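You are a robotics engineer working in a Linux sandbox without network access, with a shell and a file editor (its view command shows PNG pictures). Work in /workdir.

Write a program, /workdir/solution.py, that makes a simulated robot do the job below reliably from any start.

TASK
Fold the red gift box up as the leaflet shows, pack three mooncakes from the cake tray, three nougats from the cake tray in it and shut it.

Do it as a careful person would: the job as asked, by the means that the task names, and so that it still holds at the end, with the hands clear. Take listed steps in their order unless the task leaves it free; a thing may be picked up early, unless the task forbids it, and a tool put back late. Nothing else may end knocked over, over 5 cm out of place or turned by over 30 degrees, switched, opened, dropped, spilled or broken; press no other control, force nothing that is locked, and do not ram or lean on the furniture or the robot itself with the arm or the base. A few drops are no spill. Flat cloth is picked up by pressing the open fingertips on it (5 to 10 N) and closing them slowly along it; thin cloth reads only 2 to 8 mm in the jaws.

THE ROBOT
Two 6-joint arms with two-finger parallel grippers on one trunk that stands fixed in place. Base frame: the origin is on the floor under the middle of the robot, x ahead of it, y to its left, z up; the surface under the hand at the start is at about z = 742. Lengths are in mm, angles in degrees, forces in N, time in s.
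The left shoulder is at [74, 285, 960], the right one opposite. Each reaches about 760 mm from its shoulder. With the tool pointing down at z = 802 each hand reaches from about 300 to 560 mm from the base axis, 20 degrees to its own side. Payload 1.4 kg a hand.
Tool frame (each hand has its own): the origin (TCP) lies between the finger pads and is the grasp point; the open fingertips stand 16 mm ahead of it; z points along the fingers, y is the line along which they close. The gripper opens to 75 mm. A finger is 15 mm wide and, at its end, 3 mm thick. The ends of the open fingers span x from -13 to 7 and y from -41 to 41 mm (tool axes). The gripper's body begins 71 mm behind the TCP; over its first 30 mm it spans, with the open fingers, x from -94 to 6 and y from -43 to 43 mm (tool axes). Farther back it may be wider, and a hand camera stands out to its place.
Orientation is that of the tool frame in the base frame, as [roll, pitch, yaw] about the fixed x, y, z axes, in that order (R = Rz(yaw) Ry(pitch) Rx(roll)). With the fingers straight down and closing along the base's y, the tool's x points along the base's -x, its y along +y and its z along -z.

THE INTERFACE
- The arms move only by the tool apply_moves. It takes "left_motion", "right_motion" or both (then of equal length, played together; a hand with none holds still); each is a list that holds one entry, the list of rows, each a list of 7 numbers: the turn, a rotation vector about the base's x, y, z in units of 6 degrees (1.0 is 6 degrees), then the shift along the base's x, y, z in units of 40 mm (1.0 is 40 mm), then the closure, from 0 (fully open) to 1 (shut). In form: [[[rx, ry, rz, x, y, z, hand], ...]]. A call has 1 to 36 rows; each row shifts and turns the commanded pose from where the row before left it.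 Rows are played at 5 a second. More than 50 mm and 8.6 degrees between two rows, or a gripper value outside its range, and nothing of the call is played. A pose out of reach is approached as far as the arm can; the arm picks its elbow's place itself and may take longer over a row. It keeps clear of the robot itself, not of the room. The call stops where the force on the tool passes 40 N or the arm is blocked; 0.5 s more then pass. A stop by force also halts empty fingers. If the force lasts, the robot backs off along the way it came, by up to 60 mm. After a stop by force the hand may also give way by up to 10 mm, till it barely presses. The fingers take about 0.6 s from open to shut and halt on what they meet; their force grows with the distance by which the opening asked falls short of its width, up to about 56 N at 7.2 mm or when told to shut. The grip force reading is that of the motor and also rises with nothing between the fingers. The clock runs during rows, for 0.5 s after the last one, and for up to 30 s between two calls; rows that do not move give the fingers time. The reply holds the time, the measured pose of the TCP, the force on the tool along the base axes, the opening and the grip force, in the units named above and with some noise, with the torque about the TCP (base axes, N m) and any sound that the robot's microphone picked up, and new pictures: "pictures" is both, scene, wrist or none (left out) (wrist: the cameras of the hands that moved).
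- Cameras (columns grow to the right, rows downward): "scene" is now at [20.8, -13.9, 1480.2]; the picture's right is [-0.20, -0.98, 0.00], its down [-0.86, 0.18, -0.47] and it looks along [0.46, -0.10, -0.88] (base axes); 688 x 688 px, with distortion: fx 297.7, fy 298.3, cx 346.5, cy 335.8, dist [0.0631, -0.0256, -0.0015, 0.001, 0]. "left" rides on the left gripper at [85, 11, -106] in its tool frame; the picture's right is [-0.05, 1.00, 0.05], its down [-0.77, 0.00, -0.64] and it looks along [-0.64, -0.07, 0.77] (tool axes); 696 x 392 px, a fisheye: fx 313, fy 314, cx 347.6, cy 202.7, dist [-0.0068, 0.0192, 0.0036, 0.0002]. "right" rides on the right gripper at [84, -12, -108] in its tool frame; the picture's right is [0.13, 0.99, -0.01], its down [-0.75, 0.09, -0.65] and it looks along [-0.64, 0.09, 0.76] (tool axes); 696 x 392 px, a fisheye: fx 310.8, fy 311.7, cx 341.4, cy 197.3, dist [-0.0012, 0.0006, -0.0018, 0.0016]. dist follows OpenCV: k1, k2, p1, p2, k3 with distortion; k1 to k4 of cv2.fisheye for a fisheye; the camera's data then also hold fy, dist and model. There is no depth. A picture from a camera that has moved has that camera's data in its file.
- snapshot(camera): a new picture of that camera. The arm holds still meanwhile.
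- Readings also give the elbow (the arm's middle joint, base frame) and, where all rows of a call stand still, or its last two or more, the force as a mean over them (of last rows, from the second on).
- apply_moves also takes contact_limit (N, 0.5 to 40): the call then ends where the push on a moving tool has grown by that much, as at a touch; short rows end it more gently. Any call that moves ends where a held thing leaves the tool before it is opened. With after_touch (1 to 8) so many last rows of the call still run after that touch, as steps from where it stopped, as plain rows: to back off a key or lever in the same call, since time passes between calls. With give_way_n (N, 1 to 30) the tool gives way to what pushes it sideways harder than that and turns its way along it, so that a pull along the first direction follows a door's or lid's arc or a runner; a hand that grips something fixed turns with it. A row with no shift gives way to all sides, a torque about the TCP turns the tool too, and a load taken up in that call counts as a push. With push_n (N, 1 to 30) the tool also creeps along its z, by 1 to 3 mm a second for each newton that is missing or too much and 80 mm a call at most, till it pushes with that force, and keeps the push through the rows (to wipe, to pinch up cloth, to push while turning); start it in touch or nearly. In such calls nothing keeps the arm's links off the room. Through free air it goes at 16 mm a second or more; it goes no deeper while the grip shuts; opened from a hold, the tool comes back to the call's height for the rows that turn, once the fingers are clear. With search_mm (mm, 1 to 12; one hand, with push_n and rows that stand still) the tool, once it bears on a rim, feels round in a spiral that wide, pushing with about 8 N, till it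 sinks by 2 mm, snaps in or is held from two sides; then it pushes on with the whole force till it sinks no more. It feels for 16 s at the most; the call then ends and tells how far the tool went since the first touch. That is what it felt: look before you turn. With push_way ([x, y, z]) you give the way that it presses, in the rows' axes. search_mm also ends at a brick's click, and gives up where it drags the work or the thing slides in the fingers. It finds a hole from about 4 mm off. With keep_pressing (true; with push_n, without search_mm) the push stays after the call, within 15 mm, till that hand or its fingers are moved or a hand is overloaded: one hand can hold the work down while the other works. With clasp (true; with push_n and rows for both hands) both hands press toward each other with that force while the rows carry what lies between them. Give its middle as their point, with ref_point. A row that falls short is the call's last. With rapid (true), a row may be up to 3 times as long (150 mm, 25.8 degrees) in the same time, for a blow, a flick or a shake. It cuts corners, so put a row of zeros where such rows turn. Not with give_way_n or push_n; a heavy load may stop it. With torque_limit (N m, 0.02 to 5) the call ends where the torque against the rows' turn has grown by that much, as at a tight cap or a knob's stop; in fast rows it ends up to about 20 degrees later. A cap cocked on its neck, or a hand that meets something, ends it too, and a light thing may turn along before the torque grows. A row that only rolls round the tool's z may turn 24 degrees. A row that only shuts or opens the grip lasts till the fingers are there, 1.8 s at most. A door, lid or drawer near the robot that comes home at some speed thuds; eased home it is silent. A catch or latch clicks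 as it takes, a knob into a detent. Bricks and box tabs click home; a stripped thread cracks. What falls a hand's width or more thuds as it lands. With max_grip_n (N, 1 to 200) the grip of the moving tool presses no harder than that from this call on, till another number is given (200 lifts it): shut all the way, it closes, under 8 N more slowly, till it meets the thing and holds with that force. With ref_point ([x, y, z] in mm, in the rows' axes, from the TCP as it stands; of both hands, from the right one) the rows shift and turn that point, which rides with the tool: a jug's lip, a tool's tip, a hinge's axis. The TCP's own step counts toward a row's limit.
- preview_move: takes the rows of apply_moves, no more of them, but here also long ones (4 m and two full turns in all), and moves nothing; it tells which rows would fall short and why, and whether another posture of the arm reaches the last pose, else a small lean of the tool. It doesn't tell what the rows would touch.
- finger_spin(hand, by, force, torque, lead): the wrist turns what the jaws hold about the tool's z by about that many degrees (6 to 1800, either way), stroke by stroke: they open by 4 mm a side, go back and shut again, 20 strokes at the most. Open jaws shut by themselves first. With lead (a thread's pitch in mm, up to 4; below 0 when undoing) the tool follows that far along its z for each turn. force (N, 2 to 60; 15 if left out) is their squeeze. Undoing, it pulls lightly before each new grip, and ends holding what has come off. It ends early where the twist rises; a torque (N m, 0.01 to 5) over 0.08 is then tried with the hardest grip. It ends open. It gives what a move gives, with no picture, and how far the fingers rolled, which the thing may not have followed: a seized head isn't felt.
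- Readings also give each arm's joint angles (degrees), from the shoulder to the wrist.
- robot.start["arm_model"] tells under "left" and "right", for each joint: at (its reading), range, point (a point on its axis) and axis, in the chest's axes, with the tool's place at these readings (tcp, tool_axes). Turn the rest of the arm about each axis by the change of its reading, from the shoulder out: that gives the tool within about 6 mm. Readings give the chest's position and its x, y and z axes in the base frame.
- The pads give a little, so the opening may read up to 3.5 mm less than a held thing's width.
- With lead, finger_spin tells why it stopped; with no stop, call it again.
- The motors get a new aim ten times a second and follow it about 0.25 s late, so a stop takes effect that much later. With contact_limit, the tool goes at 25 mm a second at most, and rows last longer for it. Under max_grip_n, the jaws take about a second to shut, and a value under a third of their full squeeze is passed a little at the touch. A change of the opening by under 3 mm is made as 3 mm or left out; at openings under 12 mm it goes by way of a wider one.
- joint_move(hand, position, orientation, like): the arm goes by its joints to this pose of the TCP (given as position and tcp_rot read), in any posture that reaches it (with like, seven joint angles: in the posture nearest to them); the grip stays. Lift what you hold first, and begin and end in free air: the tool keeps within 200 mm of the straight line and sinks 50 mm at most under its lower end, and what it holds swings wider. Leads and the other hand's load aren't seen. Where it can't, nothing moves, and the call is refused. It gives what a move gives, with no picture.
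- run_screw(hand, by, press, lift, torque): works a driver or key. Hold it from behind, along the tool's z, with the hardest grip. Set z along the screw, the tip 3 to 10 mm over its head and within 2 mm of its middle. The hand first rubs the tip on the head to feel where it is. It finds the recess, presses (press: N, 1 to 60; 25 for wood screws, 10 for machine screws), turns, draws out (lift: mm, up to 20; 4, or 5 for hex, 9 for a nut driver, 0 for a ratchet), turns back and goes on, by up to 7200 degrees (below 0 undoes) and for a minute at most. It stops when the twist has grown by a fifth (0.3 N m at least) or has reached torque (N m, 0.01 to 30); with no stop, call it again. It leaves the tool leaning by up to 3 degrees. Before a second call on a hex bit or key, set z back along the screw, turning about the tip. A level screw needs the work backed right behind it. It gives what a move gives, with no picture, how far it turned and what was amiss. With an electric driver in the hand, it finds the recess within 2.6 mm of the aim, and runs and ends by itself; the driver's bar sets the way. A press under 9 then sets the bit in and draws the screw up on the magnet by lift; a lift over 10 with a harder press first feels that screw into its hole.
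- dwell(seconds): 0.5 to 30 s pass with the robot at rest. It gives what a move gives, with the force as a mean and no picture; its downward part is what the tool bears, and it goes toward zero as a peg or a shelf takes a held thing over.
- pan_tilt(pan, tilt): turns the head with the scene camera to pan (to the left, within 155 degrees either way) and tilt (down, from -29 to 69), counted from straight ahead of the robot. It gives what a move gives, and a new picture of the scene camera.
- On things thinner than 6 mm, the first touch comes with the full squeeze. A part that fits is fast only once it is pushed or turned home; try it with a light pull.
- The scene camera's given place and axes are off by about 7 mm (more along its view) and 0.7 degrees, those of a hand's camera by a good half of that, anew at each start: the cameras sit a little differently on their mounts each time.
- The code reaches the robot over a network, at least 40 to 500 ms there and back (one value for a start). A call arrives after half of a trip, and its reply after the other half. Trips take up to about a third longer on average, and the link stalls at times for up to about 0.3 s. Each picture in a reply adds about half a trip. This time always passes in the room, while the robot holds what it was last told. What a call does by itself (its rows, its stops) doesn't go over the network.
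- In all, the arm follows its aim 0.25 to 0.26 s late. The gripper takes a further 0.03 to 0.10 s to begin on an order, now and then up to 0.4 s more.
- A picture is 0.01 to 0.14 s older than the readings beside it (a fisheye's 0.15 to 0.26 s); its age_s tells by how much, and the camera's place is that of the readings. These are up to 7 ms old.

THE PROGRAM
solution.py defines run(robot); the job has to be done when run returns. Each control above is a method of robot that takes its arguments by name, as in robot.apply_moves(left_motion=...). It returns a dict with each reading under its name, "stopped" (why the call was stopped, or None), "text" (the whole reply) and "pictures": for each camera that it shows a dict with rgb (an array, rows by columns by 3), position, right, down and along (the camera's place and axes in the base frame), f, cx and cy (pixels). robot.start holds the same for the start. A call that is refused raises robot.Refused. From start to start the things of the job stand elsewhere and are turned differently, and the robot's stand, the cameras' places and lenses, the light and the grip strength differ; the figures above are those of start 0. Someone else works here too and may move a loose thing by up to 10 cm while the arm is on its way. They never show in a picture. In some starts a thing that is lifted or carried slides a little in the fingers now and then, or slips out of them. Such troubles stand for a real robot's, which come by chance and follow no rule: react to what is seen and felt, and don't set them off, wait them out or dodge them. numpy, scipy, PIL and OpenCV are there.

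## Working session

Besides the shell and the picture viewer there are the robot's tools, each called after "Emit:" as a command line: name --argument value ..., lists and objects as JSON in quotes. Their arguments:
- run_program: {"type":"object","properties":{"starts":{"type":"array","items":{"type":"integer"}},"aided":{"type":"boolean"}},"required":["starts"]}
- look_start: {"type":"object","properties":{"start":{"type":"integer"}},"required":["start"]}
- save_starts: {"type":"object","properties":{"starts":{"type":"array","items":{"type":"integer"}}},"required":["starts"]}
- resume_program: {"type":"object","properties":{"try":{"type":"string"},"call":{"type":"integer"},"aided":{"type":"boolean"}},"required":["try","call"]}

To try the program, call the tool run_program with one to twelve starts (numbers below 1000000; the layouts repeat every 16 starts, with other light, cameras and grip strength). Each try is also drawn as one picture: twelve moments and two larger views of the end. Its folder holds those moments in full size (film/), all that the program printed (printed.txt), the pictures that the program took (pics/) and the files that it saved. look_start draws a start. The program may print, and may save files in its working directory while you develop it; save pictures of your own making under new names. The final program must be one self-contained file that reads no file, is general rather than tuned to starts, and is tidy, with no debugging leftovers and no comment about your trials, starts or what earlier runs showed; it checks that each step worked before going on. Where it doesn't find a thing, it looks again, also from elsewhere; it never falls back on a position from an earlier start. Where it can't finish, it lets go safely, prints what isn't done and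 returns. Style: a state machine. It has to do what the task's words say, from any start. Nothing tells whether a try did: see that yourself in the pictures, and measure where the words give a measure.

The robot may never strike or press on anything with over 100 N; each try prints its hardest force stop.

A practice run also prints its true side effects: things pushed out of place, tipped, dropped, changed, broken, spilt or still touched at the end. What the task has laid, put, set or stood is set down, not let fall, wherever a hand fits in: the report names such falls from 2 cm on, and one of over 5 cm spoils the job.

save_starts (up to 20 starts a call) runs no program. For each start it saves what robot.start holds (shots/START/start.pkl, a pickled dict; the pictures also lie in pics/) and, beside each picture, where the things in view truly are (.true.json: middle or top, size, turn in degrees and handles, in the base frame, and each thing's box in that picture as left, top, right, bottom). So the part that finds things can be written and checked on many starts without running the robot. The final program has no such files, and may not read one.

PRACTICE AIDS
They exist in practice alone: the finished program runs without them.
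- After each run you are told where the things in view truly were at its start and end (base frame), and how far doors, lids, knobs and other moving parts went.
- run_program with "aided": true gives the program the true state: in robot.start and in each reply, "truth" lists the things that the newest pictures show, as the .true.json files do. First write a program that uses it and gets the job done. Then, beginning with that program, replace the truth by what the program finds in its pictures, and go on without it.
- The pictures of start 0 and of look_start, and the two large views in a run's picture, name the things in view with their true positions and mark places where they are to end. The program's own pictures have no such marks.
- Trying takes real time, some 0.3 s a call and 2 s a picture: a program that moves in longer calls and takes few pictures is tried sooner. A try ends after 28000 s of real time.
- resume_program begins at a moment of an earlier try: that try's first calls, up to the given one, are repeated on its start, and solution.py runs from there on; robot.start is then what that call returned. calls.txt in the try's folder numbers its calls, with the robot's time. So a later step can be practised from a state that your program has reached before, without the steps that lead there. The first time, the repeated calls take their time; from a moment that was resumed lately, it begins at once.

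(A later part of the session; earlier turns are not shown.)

Emit:
run_program --starts '[236,237,238,239,240,241,242,243,244,245,246,247]' --aided false

```text
start 236: the program ran to its end; ended at 1611 s after 691 calls; force stops 0; side effects: none; picture: runs/120_start236/film.png
truly, at the start (base frame, mm): red gift box middle [447.0, 215.0, 738.0], turned -32.0 degrees; mooncake middle [342.0, -143.0, 751.0], turned 85.0 degrees; red gift box inside top [448.0, 216.0, 739.0], turned -32.0 degrees; mooncake middle [339.0, -335.0, 751.0], turned -158.0 degrees; mooncake middle [272.0, -193.0, 751.0], turned 94.0 degrees; nougat middle [383.0, -219.0, 750.0], turned 90.0 degrees; nougat middle [296.0, -254.0, 750.0], turned 10.0 degrees; nougat middle [430.0, -295.0, 750.0], turned 27.0 degrees; red gift box inner wall middle [356.0, 68.0, 738.0], turned to 0.0 degrees (shut 90.0, open 0.0); red gift box wall top middle [372.0, 93.0, 738.0], turned to -0.0 degrees (shut 90.0, open 0.0); red gift box front wall middle [387.0, 118.0, 738.0], turned to -0.0 degrees (shut 90.0, open 0.0); red gift box left front ear middle [279.0, 186.0, 738.0], turned to -0.0 degrees (shut 90.0, open 0.0); red gift box right front ear middle [497.0, 52.0, 738.0], turned to -0.0 degrees (shut 90.0, open 0.0); red gift box left side middle [338.0, 282.0, 738.0], turned to 0.0 degrees (shut 90.0, open 0.0); cake tray middle [339.0, -241.0, 743.0], turned -147.0 degrees; red gift box right side middle [556.0, 147.0, 738.0], turned to 0.0 degrees (shut 90.0, open 0.0)
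truly, at the end (base frame, mm): 
truly, parts that move: red gift box inner wall turns from 90 (shut) to 0 (open) degrees: 0 at the start, -0.4 to 120.7 on the way, 99.6 at the end; red gift box wall top turns from 90 (shut) to 0 (open) degrees: -0 at the start, -0.5 to 79.9 on the way, 79.5 at the end; red gift box front wall turns from 90 (shut) to 0 (open) degrees: -0 at the start, -0 to 93.9 on the way, 89.6 at the end; red gift box left front ear turns from 90 (shut) to 0 (open) degrees: -0 at the start, -3.1 to 127.3 on the way, 89.6 at the end; red gift box right front ear turns from 90 (shut) to 0 (open) degrees: -0 at the start, -0.9 to 149.9 on the way, 89.6 at the end; red gift box left side turns from 90 (shut) to 0 (open) degrees: 0 at the start, 0 to 136 on the way, 89.7 at the end; red gift box right side turns from 90 (shut) to 0 (open) degrees: 0 at the start, 0 to 134.7 on the way, 89.7 at the end; red gift box left back ear turns from 90 (shut) to 0 (open) degrees: 0 at the start, -3.1 to 152.1 on the way, 89.5 at the end

start 237: the program ran to its end; ended at 1512 s after 686 calls; force stops 0; side effects: none; picture: runs/120_start237/film.png
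truly, at the start (base frame, mm): red gift box middle [337.0, 107.0, 747.0], turned -4.0 degrees; mooncake middle [420.0, -296.0, 759.0], turned 152.0 degrees; red gift box inside top [337.0, 109.0, 748.0], turned -4.0 degrees; mooncake middle [400.0, -202.0, 759.0], turned 96.0 degrees; mooncake middle [360.0, -268.0, 759.0], turned -112.0 degrees; nougat middle [518.0, -353.0, 758.0], turned 167.0 degrees; nougat middle [482.0, -230.0, 758.0], turned -148.0 degrees; nougat middle [545.0, -259.0, 758.0], turned 141.0 degrees; red gift box front wall middle [328.0, -6.0, 747.0], turned to -0.0 degrees (shut 90.0, open 0.0); red gift box wall top middle [326.0, -35.0, 747.0], turned to -0.0 degrees (shut 90.0, open 0.0); red gift box left front ear middle [200.0, 5.0, 747.0], turned to -0.0 degrees (shut 90.0, open 0.0); red gift box inner wall middle [324.0, -65.0, 747.0], turned to -0.0 degrees (shut 90.0, open 0.0); red gift box left side middle [209.0, 117.0, 747.0], turned to 0.0 degrees (shut 90.0, open 0.0); cake tray middle [454.0, -271.0, 751.0], turned 64.0 degrees; red gift box right front ear middle [456.0, -15.0, 747.0], turned to 0.0 degrees (shut 90.0, open 0.0); red gift box right side middle [464.0, 98.0, 747.0], turned to 0.0 degrees (shut 90.0, open 0.0)
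truly, at the end (base frame, mm): 
truly, parts that move: red gift box front wall turns from 90 (shut) to 0 (open) degrees: -0 at the start, -0 to 93.4 on the way, 89.5 at the end; red gift box wall top turns from 90 (shut) to 0 (open) degrees: -0 at the start, -0.1 to 82.4 on the way, 82.2 at the end; red gift box left front ear turns from 90 (shut) to 0 (open) degrees: -0 at the start, -3.5 to 142 on the way, 89.6 at the end; red gift box inner wall turns from 90 (shut) to 0 (open) degrees: -0 at the start, -0 to 121.5 on the way, 97 at the end; red gift box left side turns from 90 (shut) to 0 (open) degrees: 0 at the start, 0 to 136.3 on the way, 89.5 at the end; red gift box right front ear turns from 90 (shut) to 0 (open) degrees: 0 at the start, -2 to 149.3 on the way, 89.6 at the end; red gift box right side turns from 90 (shut) to 0 (open) degrees: 0 at the start, 0 to 135.4 on the way, 89.5 at the end; red gift box left lid wing turns from 90 (shut) to 0 (open) degrees: 0 at the start, 0 to 156.5 on the way, 93.1 at the end

start 238: the program ran to its end; ended at 1285 s after 588 calls; force stops 0; side effects: none; picture: runs/120_start238/film.png
truly, at the start (base frame, mm): red gift box middle [384.0, 240.0, 733.0], turned -180.0 degrees; mooncake middle [379.0, -302.0, 746.0], turned -159.0 degrees; red gift box inside top [384.0, 238.0, 735.0], turned -180.0 degrees; mooncake middle [326.0, -172.0, 746.0], turned 82.0 degrees; mooncake middle [401.0, -233.0, 746.0], turned 178.0 degrees; nougat middle [293.0, -277.0, 745.0], turned 106.0 degrees; nougat middle [491.0, -281.0, 745.0], turned -2.0 degrees; nougat middle [445.0, -352.0, 745.0], turned 173.0 degrees; red gift box right lid wing middle [267.0, 15.0, 733.0], turned to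 0.0 degrees (shut 90.0, open 0.0); red gift box right back ear middle [257.0, 127.0, 733.0], turned to 0.0 degrees (shut 90.0, open 0.0); red gift box lid middle [385.0, 18.0, 733.0], turned to 0.0 degrees (shut 90.0, open 0.0); red gift box lid flap middle [385.0, -85.0, 733.0], turned to -0.0 degrees (shut 90.0, open 0.0); red gift box back wall middle [385.0, 126.0, 733.0], turned to -0.0 degrees (shut 90.0, open 0.0); cake tray middle [398.0, -263.0, 737.0], turned -116.0 degrees; red gift box right side middle [256.0, 239.0, 733.0], turned to 0.0 degrees (shut 90.0, open 0.0); red gift box left lid wing middle [502.0, 15.0, 733.0], turned to 0.0 degrees (shut 90.0, open 0.0)
truly, at the end (base frame, mm): red gift box middle [399.0, 6.0, 733.0], turned -172.0 degrees
truly, parts that move: red gift box right lid wing turns from 90 (shut) to 0 (open) degrees: 0 at the start, 0 to 149.7 on the way, 88.8 at the end; red gift box right back ear turns from 90 (shut) to 0 (open) degrees: 0 at the start, -1.2 to 144.6 on the way, 89.5 at the end; red gift box lid turns from 90 (shut) to 0 (open) degrees: 0 at the start, -4.3 to 92.1 on the way, 91.5 at the end; red gift box lid flap turns from 90 (shut) to 0 (open) degrees: -0 at the start, -0 to 139.5 on the way, 88.1 at the end; red gift box back wall turns from 90 (shut) to 0 (open) degrees: -0 at the start, -0.1 to 87.5 on the way, 87.5 at the end; red gift box right side turns from 90 (shut) to 0 (open) degrees: 0 at the start, 0 to 134.9 on the way, 89.5 at the end; red gift box left lid wing turns from 90 (shut) to 0 (open) degrees: 0 at the start, 0 to 153.5 on the way, 91.2 at the end; red gift box right front ear turns from 90 (shut) to 0 (open) degrees: -0 at the start, -1.2 to 142 on the way, 89.6 at the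 end

start 239: the program ran to its end; ended at 1914 s after 854 calls; force stops 0; side effects: none; picture: runs/120_start239/film.png
truly, at the start (base frame, mm): red gift box middle [513.0, 56.0, 734.0], turned -35.0 degrees; mooncake middle [395.0, -256.0, 746.0], turned 137.0 degrees; red gift box inside top [514.0, 57.0, 736.0], turned -35.0 degrees; mooncake middle [506.0, -275.0, 746.0], turned 38.0 degrees; mooncake middle [473.0, -356.0, 746.0], turned 100.0 degrees; nougat middle [399.0, -432.0, 746.0], turned -78.0 degrees; nougat middle [406.0, -333.0, 746.0], turned 14.0 degrees; nougat middle [483.0, -443.0, 746.0], turned -22.0 degrees; red gift box left front ear middle [344.0, 36.0, 734.0], turned to -0.0 degrees (shut 90.0, open 0.0); red gift box inner wall middle [415.0, -86.0, 734.0], turned to -0.0 degrees (shut 90.0, open 0.0); red gift box wall top middle [432.0, -62.0, 734.0], turned to -0.0 degrees (shut 90.0, open 0.0); red gift box front wall middle [449.0, -37.0, 734.0], turned to -0.0 degrees (shut 90.0, open 0.0); red gift box left side middle [408.0, 129.0, 734.0], turned to 0.0 degrees (shut 90.0, open 0.0); red gift box left back ear middle [472.0, 221.0, 734.0], turned to 0.0 degrees (shut 90.0, open 0.0); red gift box right front ear middle [554.0, -110.0, 734.0], turned to 0.0 degrees (shut 90.0, open 0.0); red gift box back wall middle [578.0, 149.0, 734.0], turned to -0.0 degrees (shut 90.0, open 0.0)
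truly, at the end (base frame, mm): 
truly, parts that move: red gift box left front ear turns from 90 (shut) to 0 (open) degrees: -0 at the start, -7.3 to 148.5 on the way, 89.6 at the end; red gift box inner wall turns from 90 (shut) to 0 (open) degrees: -0 at the start, -1.5 to 120.8 on the way, 92.5 at the end; red gift box wall top turns from 90 (shut) to 0 (open) degrees: -0 at the start, -1.1 to 88.1 on the way, 86.7 at the end; red gift box front wall turns from 90 (shut) to 0 (open) degrees: -0 at the start, -0 to 92.8 on the way, 89.5 at the end; red gift box left side turns from 90 (shut) to 0 (open) degrees: 0 at the start, 0 to 138.1 on the way, 89.5 at the end; red gift box left back ear turns from 90 (shut) to 0 (open) degrees: 0 at the start, -7.2 to 147.5 on the way, 89.6 at the end; red gift box right front ear turns from 90 (shut) to 0 (open) degrees: 0 at the start, -2.5 to 159.5 on the way, 89.6 at the end; red gift box back wall turns from 90 (shut) to 0 (open) degrees: -0 at the start, -0.1 to 89.9 on the way, 89.9 at the end

start 240: the program ran to its end; ended at 1486 s after 678 calls; force stops 0; side effects: none; picture: runs/120_start240/film.png
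truly, at the start (base frame, mm): red gift box middle [425.0, 126.0, 744.0], turned -20.0 degrees; mooncake middle [471.0, -344.0, 756.0], turned 10.0 degrees; red gift box inside top [425.0, 128.0, 745.0], turned -20.0 degrees; mooncake middle [358.0, -272.0, 756.0], turned 133.0 degrees; mooncake middle [450.0, -170.0, 756.0], turned 145.0 degrees; nougat middle [388.0, -363.0, 756.0], turned 123.0 degrees; nougat middle [361.0, -186.0, 756.0], turned -17.0 degrees; nougat middle [459.0, -262.0, 756.0], turned 31.0 degrees; red gift box left front ear middle [265.0, 66.0, 744.0], turned to -0.0 degrees (shut 90.0, open 0.0); cake tray middle [414.0, -260.0, 749.0], turned -167.0 degrees; red gift box wall top middle [375.0, -8.0, 744.0], turned to -0.0 degrees (shut 90.0, open 0.0); red gift box inner wall middle [364.0, -35.0, 744.0], turned to -0.0 degrees (shut 90.0, open 0.0); red gift box front wall middle [385.0, 20.0, 744.0], turned to -0.0 degrees (shut 90.0, open 0.0); red gift box left side middle [305.0, 171.0, 744.0], turned to 0.0 degrees (shut 90.0, open 0.0); red gift box right front ear middle [505.0, -24.0, 744.0], turned to 0.0 degrees (shut 90.0, open 0.0); red gift box left back ear middle [344.0, 276.0, 744.0], turned to 0.0 degrees (shut 90.0, open 0.0)
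truly, at the end (base frame, mm): 
truly, parts that move: red gift box left front ear turns from 90 (shut) to 0 (open) degrees: -0 at the start, -0 to 155.1 on the way, 89.6 at the end; red gift box wall top turns from 90 (shut) to 0 (open) degrees: -0 at the start, -1.3 to 82.5 on the way, 82.3 at the end; red gift box inner wall turns from 90 (shut) to 0 (open) degrees: -0 at the start, -1.5 to 118.9 on the way, 96.8 at the end; red gift box front wall turns from 90 (shut) to 0 (open) degrees: -0 at the start, -0 to 94.2 on the way, 89.5 at the end; red gift box left side turns from 90 (shut) to 0 (open) degrees: 0 at the start, 0 to 132.4 on the way, 89.5 at the end; red gift box right front ear turns from 90 (shut) to 0 (open) degrees: 0 at the start, -1.2 to 161.3 on the way, 89.6 at the end; red gift box left back ear turns from 90 (shut) to 0 (open) degrees: 0 at the start, 0 to 149.1 on the way, 89.7 at the end; red gift box back wall turns from 90 (shut) to 0 (open) degrees: -0 at the start, -0.1 to 90.2 on the way, 90.2 at the end

start 241: the program ran to its end; ended at 1496 s after 677 calls; force stops 0; side effects: none; picture: runs/120_start241/film.png
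truly, at the start (base frame, mm): red gift box middle [413.0, 233.0, 745.0], turned 19.0 degrees; mooncake middle [613.0, -84.0, 757.0], turned -177.0 degrees; red gift box inside top [412.0, 234.0, 746.0], turned 19.0 degrees; mooncake middle [491.0, -69.0, 757.0], turned 30.0 degrees; mooncake middle [554.0, -17.0, 757.0], turned -10.0 degrees; nougat middle [530.0, -161.0, 757.0], turned -153.0 degrees; nougat middle [466.0, -217.0, 757.0], turned 30.0 degrees; nougat middle [429.0, -140.0, 757.0], turned -101.0 degrees; red gift box left side middle [291.0, 192.0, 745.0], turned to 0.0 degrees (shut 90.0, open 0.0); red gift box left front ear middle [328.0, 85.0, 745.0], turned to -0.0 degrees (shut 90.0, open 0.0); red gift box front wall middle [449.0, 125.0, 745.0], turned to -0.0 degrees (shut 90.0, open 0.0); red gift box left back ear middle [256.0, 298.0, 745.0], turned to 0.0 degrees (shut 90.0, open 0.0); red gift box wall top middle [459.0, 97.0, 745.0], turned to -0.0 degrees (shut 90.0, open 0.0); red gift box inner wall middle [468.0, 69.0, 745.0], turned to -0.0 degrees (shut 90.0, open 0.0); red gift box back wall middle [377.0, 340.0, 745.0], turned to -0.0 degrees (shut 90.0, open 0.0); red gift box right side middle [534.0, 274.0, 745.0], turned to 0.0 degrees (shut 90.0, open 0.0)
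truly, at the end (base frame, mm): 
truly, parts that move: red gift box left side turns from 90 (shut) to 0 (open) degrees: 0 at the start, 0 to 136.3 on the way, 89.7 at the end; red gift box left front ear turns from 90 (shut) to 0 (open) degrees: -0 at the start, -3.5 to 144.5 on the way, 89.6 at the end; red gift box front wall turns from 90 (shut) to 0 (open) degrees: -0 at the start, -0 to 93.4 on the way, 89.6 at the end; red gift box left back ear turns from 90 (shut) to 0 (open) degrees: 0 at the start, -1.1 to 145.6 on the way, 89.5 at the end; red gift box wall top turns from 90 (shut) to 0 (open) degrees: -0 at the start, -1.6 to 81.8 on the way, 80.5 at the end; red gift box inner wall turns from 90 (shut) to 0 (open) degrees: -0 at the start, -1.4 to 122 on the way, 98.6 at the end; red gift box back wall turns from 90 (shut) to 0 (open) degrees: -0 at the start, -0.1 to 88.4 on the way, 87.8 at the end; red gift box right side turns from 90 (shut) to 0 (open) degrees: 0 at the start, 0 to 135.3 on the way, 89.7 at the end

start 242: the program ran to its end; ended at 1967 s after 839 calls; force stops 0; side effects: none; picture: runs/120_start242/film.png
truly, at the start (base frame, mm): red gift box middle [455.0, 239.0, 738.0], turned 15.0 degrees; mooncake middle [534.0, -30.0, 751.0], turned 173.0 degrees; red gift box inside top [455.0, 241.0, 740.0], turned 15.0 degrees; mooncake middle [472.0, -66.0, 751.0], turned 29.0 degrees; mooncake middle [390.0, -114.0, 751.0], turned 65.0 degrees; nougat middle [563.0, -131.0, 752.0], turned -143.0 degrees; nougat middle [435.0, -199.0, 752.0], turned -169.0 degrees; nougat middle [496.0, -143.0, 752.0], turned -146.0 degrees; red gift box left front ear middle [361.0, 98.0, 738.0], turned to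 -0.0 degrees (shut 90.0, open 0.0); red gift box left side middle [332.0, 206.0, 738.0], turned to 0.0 degrees (shut 90.0, open 0.0); red gift box left back ear middle [303.0, 315.0, 738.0], turned to 0.0 degrees (shut 90.0, open 0.0); red gift box front wall middle [485.0, 130.0, 738.0], turned to -0.0 degrees (shut 90.0, open 0.0); red gift box wall top middle [492.0, 101.0, 738.0], turned to -0.0 degrees (shut 90.0, open 0.0); red gift box inner wall middle [500.0, 73.0, 738.0], turned to -0.0 degrees (shut 90.0, open 0.0); cake tray middle [484.0, -113.0, 743.0], turned -62.0 degrees; red gift box back wall middle [426.0, 349.0, 738.0], turned to -0.0 degrees (shut 90.0, open 0.0)
truly, at the end (base frame, mm): 
truly, parts that move: red gift box left front ear turns from 90 (shut) to 0 (open) degrees: -0 at the start, -3.4 to 141.4 on the way, 89.6 at the end; red gift box left side turns from 90 (shut) to 0 (open) degrees: 0 at the start, 0 to 136.2 on the way, 89.7 at the end; red gift box left back ear turns from 90 (shut) to 0 (open) degrees: 0 at the start, -3.3 to 145.2 on the way, 89.5 at the end; red gift box front wall turns from 90 (shut) to 0 (open) degrees: -0 at the start, -0 to 91.8 on the way, 89.5 at the end; red gift box wall top turns from 90 (shut) to 0 (open) degrees: -0 at the start, -0.6 to 81.8 on the way, 81.3 at the end; red gift box inner wall turns from 90 (shut) to 0 (open) degrees: -0 at the start, -0.9 to 123.2 on the way, 97.8 at the end; red gift box back wall turns from 90 (shut) to 0 (open) degrees: -0 at the start, -0.1 to 87.8 on the way, 87.8 at the end; red gift box left lid wing turns from 90 (shut) to 0 (open) degrees: 0 at the start, 0 to 158 on the way, 93.8 at the end

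start 243: the program ran to its end; ended at 1423 s after 747 calls; force stops 0; side effects: none; picture: runs/120_start243/film.png
truly, at the start (base frame, mm): red gift box middle [457.0, 242.0, 741.0], turned 30.0 degrees; mooncake middle [629.0, -216.0, 753.0], turned -156.0 degrees; red gift box inside top [457.0, 244.0, 743.0], turned 30.0 degrees; mooncake middle [628.0, -144.0, 753.0], turned -178.0 degrees; mooncake middle [621.0, -47.0, 753.0], turned 128.0 degrees; nougat middle [542.0, -139.0, 753.0], turned 7.0 degrees; nougat middle [548.0, -207.0, 753.0], turned -143.0 degrees; nougat middle [541.0, -35.0, 753.0], turned 8.0 degrees; red gift box left side middle [347.0, 177.0, 741.0], turned to 0.0 degrees (shut 90.0, open 0.0); red gift box left front ear middle [404.0, 80.0, 741.0], turned to -0.0 degrees (shut 90.0, open 0.0); red gift box left back ear middle [290.0, 275.0, 741.0], turned to 0.0 degrees (shut 90.0, open 0.0); red gift box front wall middle [515.0, 144.0, 741.0], turned to -0.0 degrees (shut 90.0, open 0.0); red gift box wall top middle [530.0, 119.0, 741.0], turned to -0.0 degrees (shut 90.0, open 0.0); red gift box inner wall middle [545.0, 93.0, 741.0], turned to 0.0 degrees (shut 90.0, open 0.0); red gift box left lid wing middle [242.0, 377.0, 741.0], turned to 0.0 degrees (shut 90.0, open 0.0); red gift box back wall middle [400.0, 340.0, 741.0], turned to -0.0 degrees (shut 90.0, open 0.0)
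truly, at the end (base frame, mm): 
truly, parts that move: red gift box left side turns from 90 (shut) to 0 (open) degrees: 0 at the start, 0 to 134.5 on the way, 89.7 at the end; red gift box left front ear turns from 90 (shut) to 0 (open) degrees: -0 at the start, -0.6 to 146.3 on the way, 89.6 at the end; red gift box left back ear turns from 90 (shut) to 0 (open) degrees: 0 at the start, -0.6 to 143.1 on the way, 89.5 at the end; red gift box front wall turns from 90 (shut) to 0 (open) degrees: -0 at the start, -0 to 93.2 on the way, 89.5 at the end; red gift box wall top turns from 90 (shut) to 0 (open) degrees: -0 at the start, -0 to 82.3 on the way, 81.9 at the end; red gift box inner wall turns from 90 (shut) to 0 (open) degrees: 0 at the start, 0 to 122.3 on the way, 97.2 at the end; red gift box left lid wing turns from 90 (shut) to 0 (open) degrees: 0 at the start, 0 to 153.5 on the way, 90.8 at the end; red gift box back wall turns from 90 (shut) to 0 (open) degrees: -0 at the start, -0 to 88.1 on the way, 87.8 at the end

start 244: the program ran to its end; ended at 1489 s after 661 calls; force stops 0; side effects: none; picture: runs/120_start244/film.png
truly, at the start (base frame, mm): red gift box middle [476.0, 291.0, 751.0], turned 27.0 degrees; mooncake middle [488.0, 0.0, 765.0], turned 160.0 degrees; red gift box inside top [476.0, 292.0, 753.0], turned 27.0 degrees; mooncake middle [582.0, 12.0, 765.0], turned -34.0 degrees; mooncake middle [385.0, 14.0, 765.0], turned 105.0 degrees; nougat middle [403.0, -85.0, 764.0], turned 63.0 degrees; nougat middle [503.0, -77.0, 764.0], turned 35.0 degrees; nougat middle [583.0, -97.0, 764.0], turned -152.0 degrees; red gift box left side middle [362.0, 233.0, 751.0], turned to 0.0 degrees (shut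 90.0, open 0.0); red gift box left front ear middle [413.0, 133.0, 751.0], turned to -0.0 degrees (shut 90.0, open 0.0); red gift box left back ear middle [311.0, 333.0, 751.0], turned to 0.0 degrees (shut 90.0, open 0.0); red gift box front wall middle [528.0, 190.0, 751.0], turned to -0.0 degrees (shut 90.0, open 0.0); red gift box back wall middle [425.0, 392.0, 751.0], turned to -0.0 degrees (shut 90.0, open 0.0); red gift box wall top middle [541.0, 163.0, 751.0], turned to -0.0 degrees (shut 90.0, open 0.0); red gift box inner wall middle [554.0, 137.0, 751.0], turned to 0.0 degrees (shut 90.0, open 0.0); red gift box left lid wing middle [270.0, 438.0, 751.0], turned to 0.0 degrees (shut 90.0, open 0.0)
truly, at the end (base frame, mm): 
truly, parts that move: red gift box left side turns from 90 (shut) to 0 (open) degrees: 0 at the start, 0 to 134.3 on the way, 89.7 at the end; red gift box left front ear turns from 90 (shut) to 0 (open) degrees: -0 at the start, -0.3 to 146.3 on the way, 89.6 at the end; red gift box left back ear turns from 90 (shut) to 0 (open) degrees: 0 at the start, -0.3 to 149.4 on the way, 89.5 at the end; red gift box front wall turns from 90 (shut) to 0 (open) degrees: -0 at the start, -0 to 91.8 on the way, 89.6 at the end; red gift box back wall turns from 90 (shut) to 0 (open) degrees: -0 at the start, -0.1 to 89.9 on the way, 87.7 at the end; red gift box wall top turns from 90 (shut) to 0 (open) degrees: -0 at the start, -0.6 to 80.2 on the way, 79.8 at the end; red gift box inner wall turns from 90 (shut) to 0 (open) degrees: 0 at the start, -0.5 to 121.6 on the way, 99.3 at the end; red gift box left lid wing turns from 90 (shut) to 0 (open) degrees: 0 at the start, 0 to 159.9 on the way, 94.9 at the end

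start 245: the program ran to its end; ended at 1441 s after 700 calls; force stops 0; side effects: none; picture: runs/120_start245/film.png
truly, at the start (base frame, mm): red gift box middle [379.0, 261.0, 747.0], turned 18.0 degrees; mooncake middle [483.0, -72.0, 759.0], turned -155.0 degrees; red gift box inside top [379.0, 262.0, 748.0], turned 18.0 degrees; mooncake middle [331.0, -15.0, 759.0], turned -87.0 degrees; mooncake middle [392.0, 14.0, 759.0], turned -72.0 degrees; nougat middle [346.0, -88.0, 759.0], turned -73.0 degrees; nougat middle [420.0, -83.0, 759.0], turned -156.0 degrees; nougat middle [488.0, 1.0, 759.0], turned -15.0 degrees; red gift box left side middle [257.0, 221.0, 747.0], turned to 0.0 degrees (shut 90.0, open 0.0); red gift box front wall middle [415.0, 153.0, 747.0], turned to -0.0 degrees (shut 90.0, open 0.0); red gift box back wall middle [344.0, 368.0, 747.0], turned to -0.0 degrees (shut 90.0, open 0.0); red gift box wall top middle [424.0, 125.0, 747.0], turned to -0.0 degrees (shut 90.0, open 0.0); red gift box left front ear middle [293.0, 114.0, 747.0], turned to -0.0 degrees (shut 90.0, open 0.0); red gift box left back ear middle [222.0, 328.0, 747.0], turned to 0.0 degrees (shut 90.0, open 0.0); red gift box right side middle [501.0, 301.0, 747.0], turned to 0.0 degrees (shut 90.0, open 0.0); red gift box inner wall middle [433.0, 97.0, 747.0], turned to -0.0 degrees (shut 90.0, open 0.0)
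truly, at the end (base frame, mm): 
truly, parts that move: red gift box left side turns from 90 (shut) to 0 (open) degrees: 0 at the start, 0 to 132.1 on the way, 89.7 at the end; red gift box front wall turns from 90 (shut) to 0 (open) degrees: -0 at the start, -0 to 92.5 on the way, 89.5 at the end; red gift box back wall turns from 90 (shut) to 0 (open) degrees: -0 at the start, -0.1 to 90.1 on the way, 87.6 at the end; red gift box wall top turns from 90 (shut) to 0 (open) degrees: -0 at the start, -0 to 82.3 on the way, 81.7 at the end; red gift box left front ear turns from 90 (shut) to 0 (open) degrees: -0 at the start, -0 to 142.2 on the way, 89.6 at the end; red gift box left back ear turns from 90 (shut) to 0 (open) degrees: 0 at the start, 0 to 146.6 on the way, 89.5 at the end; red gift box right side turns from 90 (shut) to 0 (open) degrees: 0 at the start, 0 to 136.3 on the way, 89.7 at the end; red gift box inner wall turns from 90 (shut) to 0 (open) degrees: -0 at the start, -1.2 to 122.2 on the way, 97.5 at the end

start 246: the program ran to its end; ended at 1560 s after 724 calls; force stops 0; side effects: none; picture: runs/120_start246/film.png
truly, at the start (base frame, mm): red gift box middle [367.0, 220.0, 734.0], turned -1.0 degrees; mooncake middle [359.0, -197.0, 746.0], turned 176.0 degrees; red gift box inside top [367.0, 221.0, 735.0], turned -1.0 degrees; mooncake middle [436.0, -98.0, 746.0], turned 90.0 degrees; mooncake middle [449.0, -197.0, 746.0], turned -92.0 degrees; nougat middle [523.0, -215.0, 747.0], turned -173.0 degrees; nougat middle [347.0, -113.0, 747.0], turned -169.0 degrees; nougat middle [534.0, -131.0, 747.0], turned -40.0 degrees; red gift box front wall middle [365.0, 106.0, 734.0], turned to -0.0 degrees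 (shut 90.0, open 0.0); red gift box wall top middle [364.0, 76.0, 734.0], turned to -0.0 degrees (shut 90.0, open 0.0); red gift box inner wall middle [364.0, 47.0, 734.0], turned to -0.0 degrees (shut 90.0, open 0.0); red gift box left front ear middle [237.0, 109.0, 734.0], turned to -0.0 degrees (shut 90.0, open 0.0); red gift box left side middle [239.0, 222.0, 734.0], turned to 0.0 degrees (shut 90.0, open 0.0); red gift box right front ear middle [493.0, 105.0, 734.0], turned to 0.0 degrees (shut 90.0, open 0.0); cake tray middle [437.0, -159.0, 739.0], turned -96.0 degrees; red gift box right side middle [495.0, 217.0, 734.0], turned to 0.0 degrees (shut 90.0, open 0.0)
truly, at the end (base frame, mm): 
truly, parts that move: red gift box front wall turns from 90 (shut) to 0 (open) degrees: -0 at the start, -0 to 93.7 on the way, 89.5 at the end; red gift box wall top turns from 90 (shut) to 0 (open) degrees: -0 at the start, -0.9 to 81.9 on the way, 81.1 at the end; red gift box inner wall turns from 90 (shut) to 0 (open) degrees: -0 at the start, -0.6 to 120.7 on the way, 98 at the end; red gift box left front ear turns from 90 (shut) to 0 (open) degrees: -0 at the start, -0 to 145.2 on the way, 89.6 at the end; red gift box left side turns from 90 (shut) to 0 (open) degrees: 0 at the start, 0 to 133.2 on the way, 90.1 at the end; red gift box right front ear turns from 90 (shut) to 0 (open) degrees: 0 at the start, -3.5 to 142.4 on the way, 89.6 at the end; red gift box right side turns from 90 (shut) to 0 (open) degrees: 0 at the start, 0 to 136.3 on the way, 89.7 at the end; red gift box left lid wing turns from 90 (shut) to 0 (open) degrees: 0 at the start, 0 to 148.5 on the way, 88.1 at the end

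start 247: the program ran to its end; ended at 1531 s after 719 calls; force stops 0; side effects: none; picture: runs/120_start247/film.png
truly, at the start (base frame, mm): red gift box middle [498.0, 117.0, 735.0], turned 17.0 degrees; mooncake middle [427.0, -273.0, 748.0], turned 32.0 degrees; red gift box inside top [498.0, 119.0, 736.0], turned 17.0 degrees; mooncake middle [536.0, -274.0, 748.0], turned 154.0 degrees; mooncake middle [471.0, -342.0, 748.0], turned 57.0 degrees; nougat middle [334.0, -332.0, 748.0], turned -15.0 degrees; nougat middle [482.0, -217.0, 748.0], turned -35.0 degrees; nougat middle [392.0, -404.0, 748.0], turned -10.0 degrees; red gift box left side middle [376.0, 79.0, 735.0], turned to 0.0 degrees (shut 90.0, open 0.0); red gift box left front ear middle [409.0, -28.0, 735.0], turned to -0.0 degrees (shut 90.0, open 0.0); red gift box left back ear middle [343.0, 187.0, 735.0], turned to 0.0 degrees (shut 90.0, open 0.0); cake tray middle [434.0, -308.0, 740.0], turned -51.0 degrees; red gift box front wall middle [532.0, 9.0, 735.0], turned to -0.0 degrees (shut 90.0, open 0.0); red gift box left lid wing middle [319.0, 297.0, 735.0], turned to 0.0 degrees (shut 90.0, open 0.0); red gift box wall top middle [541.0, -19.0, 735.0], turned to -0.0 degrees (shut 90.0, open 0.0); red gift box back wall middle [465.0, 226.0, 735.0], turned to -0.0 degrees (shut 90.0, open 0.0)
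truly, at the end (base frame, mm): 
truly, parts that move: red gift box left side turns from 90 (shut) to 0 (open) degrees: 0 at the start, 0 to 138.7 on the way, 89.5 at the end; red gift box left front ear turns from 90 (shut) to 0 (open) degrees: -0 at the start, -8.5 to 159.5 on the way, 89.6 at the end; red gift box left back ear turns from 90 (shut) to 0 (open) degrees: 0 at the start, -0.8 to 147.5 on the way, 89.4 at the end; red gift box front wall turns from 90 (shut) to 0 (open) degrees: -0 at the start, -0 to 92.7 on the way, 89.5 at the end; red gift box left lid wing turns from 90 (shut) to 0 (open) degrees: 0 at the start, 0 to 158.3 on the way, 94.1 at the end; red gift box wall top turns from 90 (shut) to 0 (open) degrees: -0 at the start, -0.8 to 81.6 on the way, 81.2 at the end; red gift box back wall turns from 90 (shut) to 0 (open) degrees: -0 at the start, -0.1 to 87.3 on the way, 87.3 at the end; red gift box lid turns from 90 (shut) to 0 (open) degrees: -0 at the start, -5.8 to 92.1 on the way, 88.5 at the end
raise sides: a hand fell short of its goal
```

```bash
cd /workdir; python dev/ver.py 120; cp tmp/a.png tmp/v_cakes.png; cp tmp/b.png tmp/v_lids.png; for d in runs/120_start*; do echo "$d: $(cat $d/printed.txt 2>/dev/null | tr '\n' '|')"; done; cmp solution.py tmp/final_v3.py && echo same; cat dev/ver2.py; grep -il click runs/120_start*/calls.txt | wc -l
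```

```text
runs/120_start236: 
runs/120_start237: 
runs/120_start238: 
runs/120_start239: 
runs/120_start240: 
runs/120_start241: 
runs/120_start242: 
runs/120_start243: 
runs/120_start244: 
runs/120_start245: 
runs/120_start246: 
runs/120_start247: raise sides: a hand fell short of its goal|
same
import sys,glob
from PIL import Image,ImageDraw
ds=sorted(glob.glob(f'runs/{sys.argv[1]}_start*'))
im=Image.new('RGB',(1600,1200))
for i,d in enumerate(ds):
    x=Image.open(sorted(glob.glob(d+'/film/*'))[-1]).convert('RGB').crop((120,0,520,400))
    ImageDraw.Draw(x).text((3,3),d[-3:],fill=(255,0,255))
    im.paste(x,(400*(i%4),400*(i//4)))
im.save('tmp/a.png')
0
```

View /workdir/tmp/v_cakes.png

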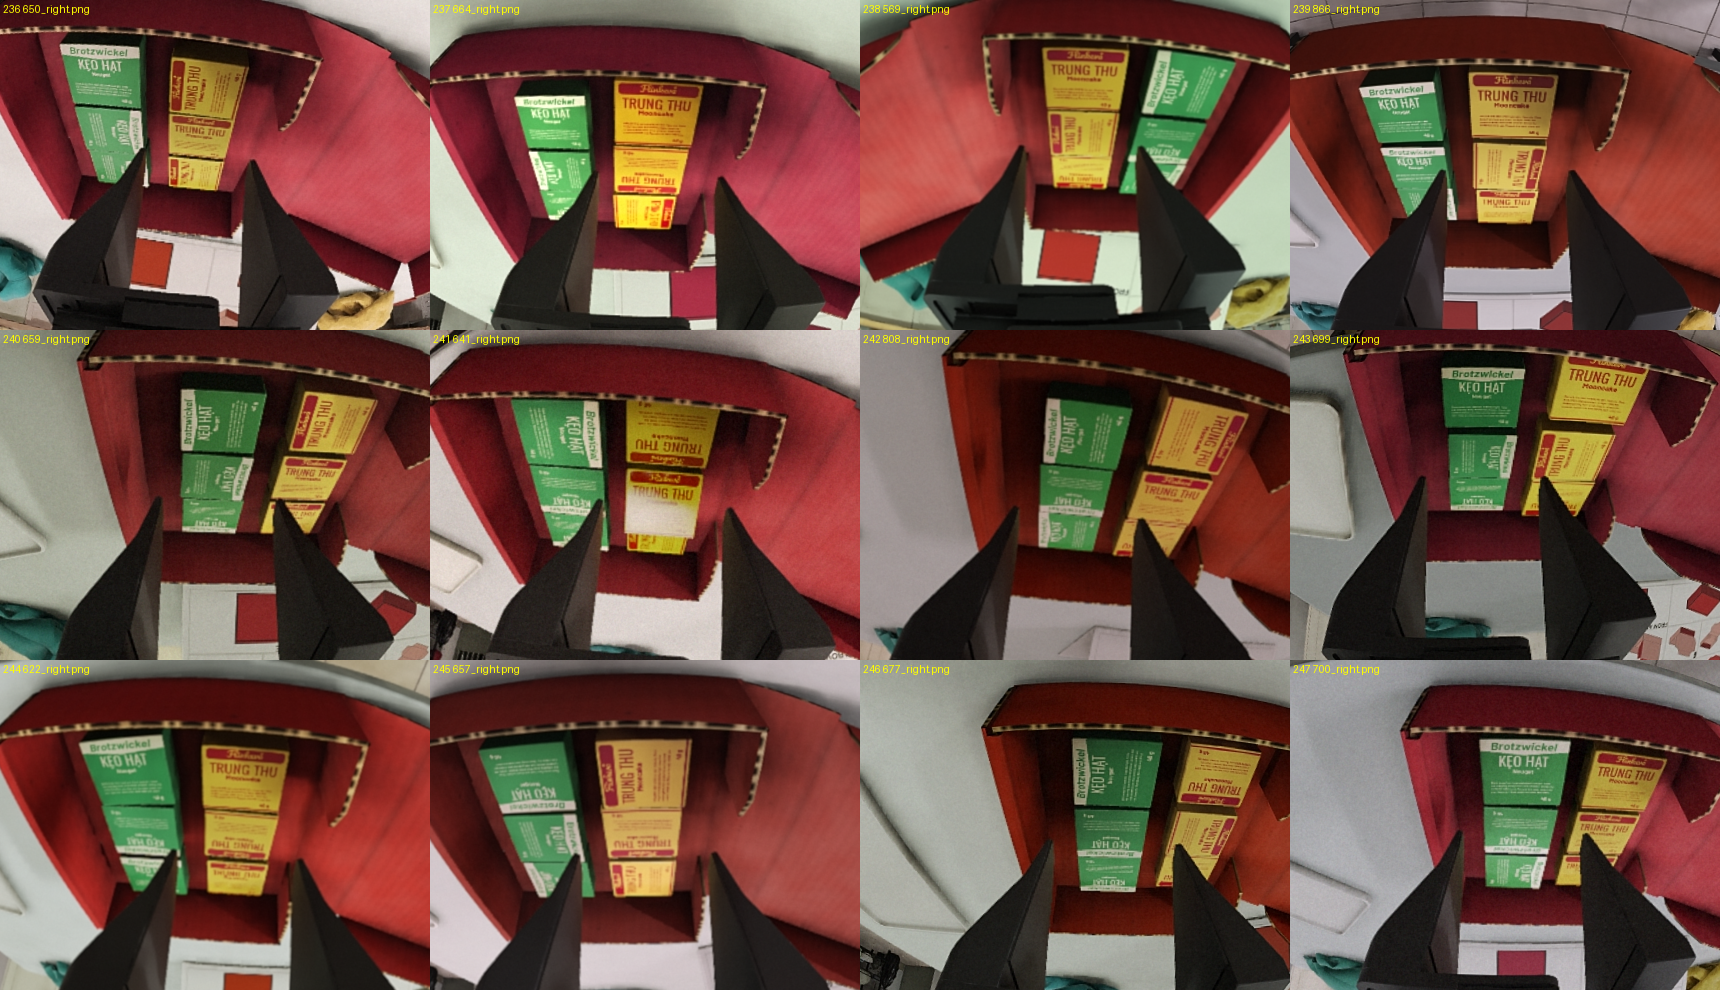

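View /workdir/tmp/v_lids.png

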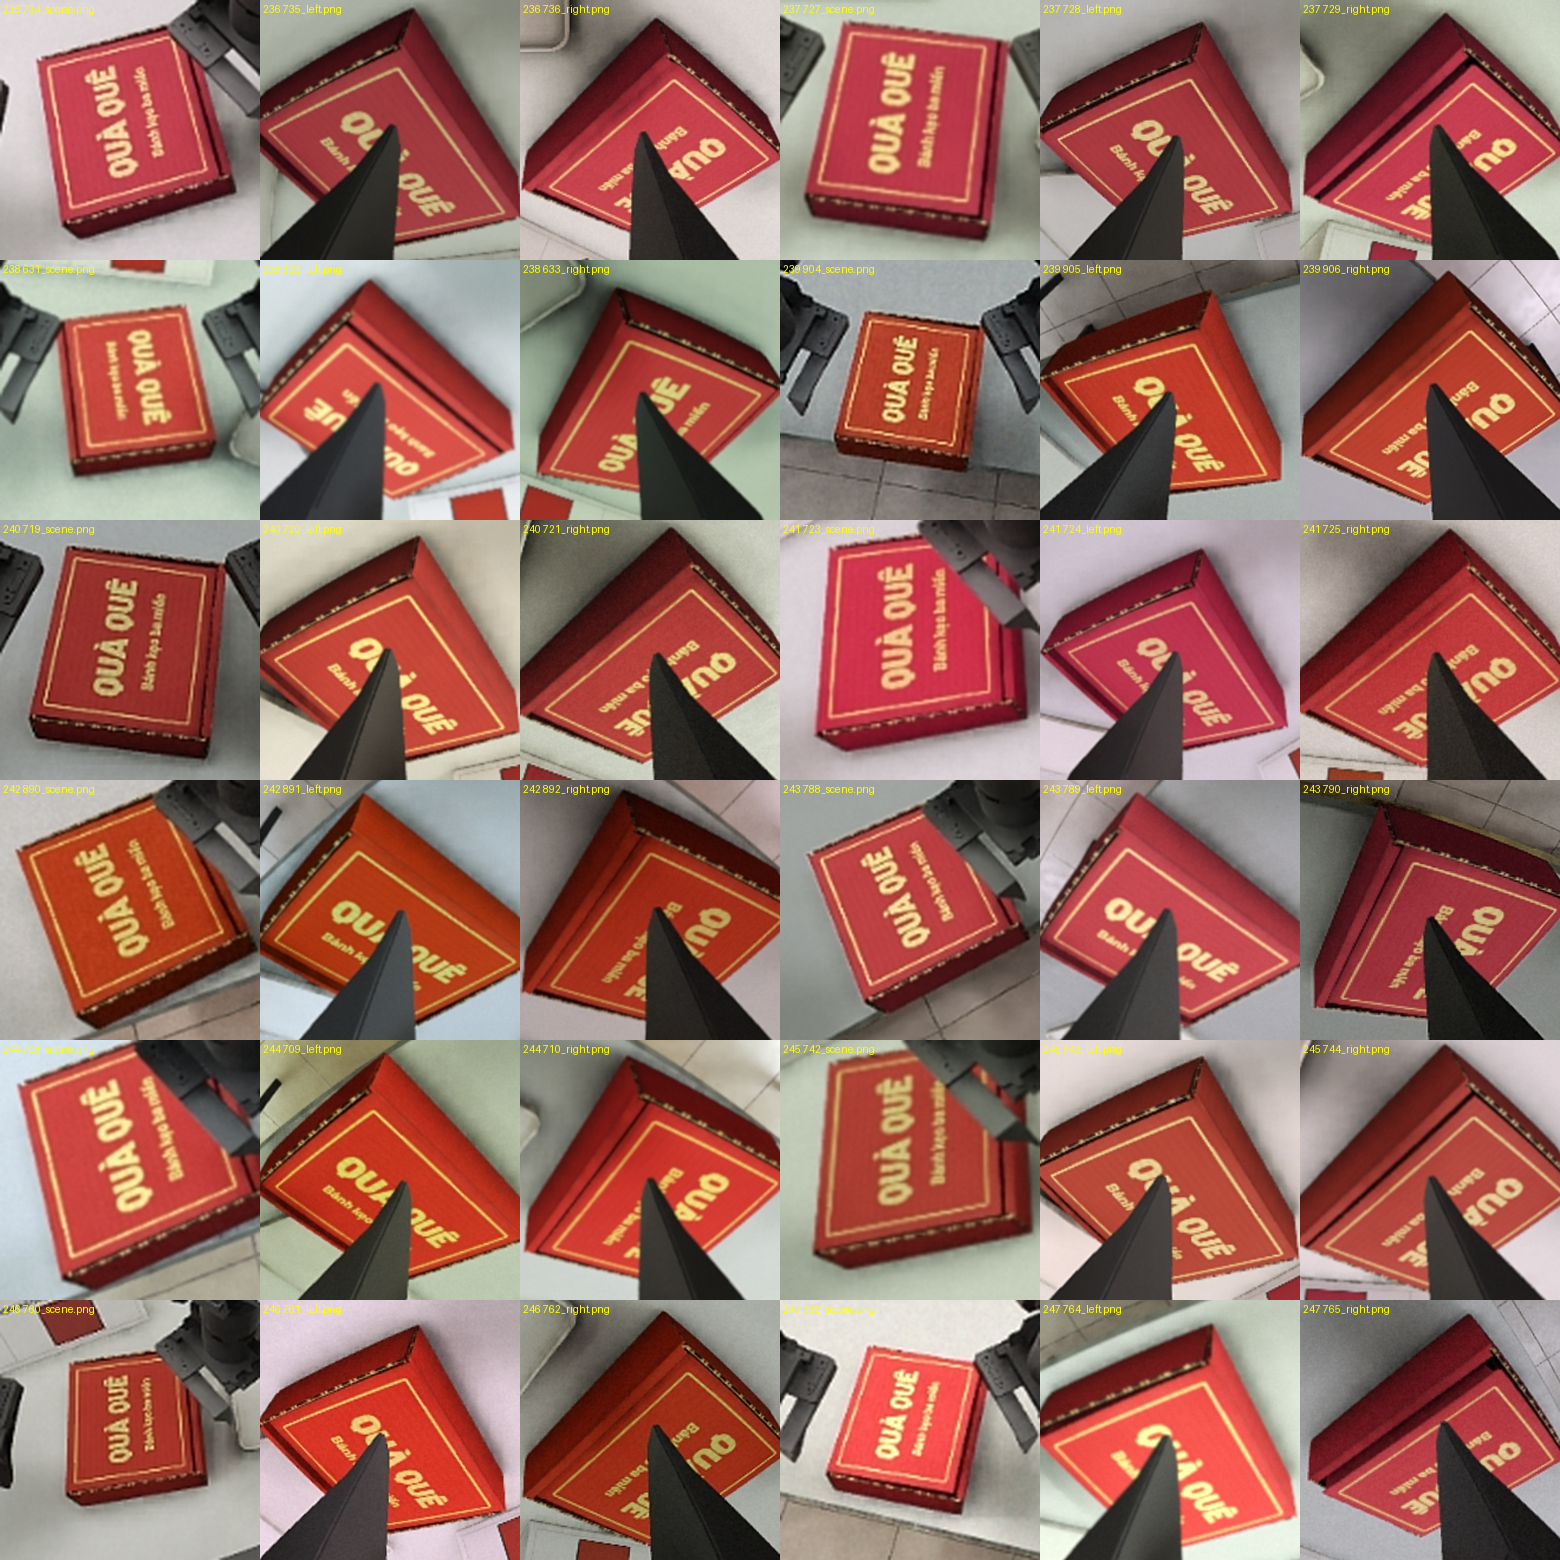

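```bash
cd /workdir; python dev/ver2.py 120; cp tmp/a.png tmp/v_end.png; ls runs/120_start241/pics/*.png | xargs -n1 basename | awk -F_ '$1>500' | tr '\n' ' '; cat dev/mont.py; head -3 runs/120_start241/calls.txt | cut -c1-200
```

```text
516_scene.png 517_left.png 518_right.png 520_scene.png 521_scene.png 523_right.png 525_right.png 538_right.png 542_right.png 544_right.png 546_right.png 557_right.png 561_right.png 563_right.png 565_right.png 577_right.png 581_right.png 583_right.png 585_right.png 597_right.png 601_right.png 603_right.png 605_right.png 616_right.png 620_right.png 622_right.png 624_right.png 637_right.png 641_right.png 643_left.png 644_right.png 672_scene.png 674_scene.png 675_left.png 676_right.png 678_scene.png 679_scene.png 681_right.png 693_scene.png 694_left.png 695_right.png 697_scene.png 698_scene.png 700_right.png 702_right.png 719_right.png 721_right.png 723_scene.png 724_left.png 725_right.png import sys
from PIL import Image,ImageDraw
d=sys.argv[1]; r,s=d.split('.')
L=[]
for n in sys.argv[2:]:
    im=Image.open(f'runs/{r}_start{s}/pics/{n}.png').convert('RGB')
    if 'scene' in n: im=im.crop((0,100,696,492))
    ImageDraw.Draw(im).text((3,3),n,fill=(255,0,255)); L.append(im)
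c=2;w,h=696,392
im=Image.new('RGB',(w*c,h*((len(L)+1)//2)))
for i,x in enumerate(L): im.paste(x,(w*(i%c),h*(i//c)))
im.save('tmp/a.png')
1 5.3 s apply_moves
2 6.5 s pan_tilt
3 6.8 s snapshot
```

```bash
cd /workdir; cmp solution.py tmp/final_v3.py && echo same; python dev/mont.py 120.241 542_right 557_right 561_right 581_right 620_right 641_right 643_left 644_right; cp tmp/a.png tmp/v_241.png
```

```text
same
```

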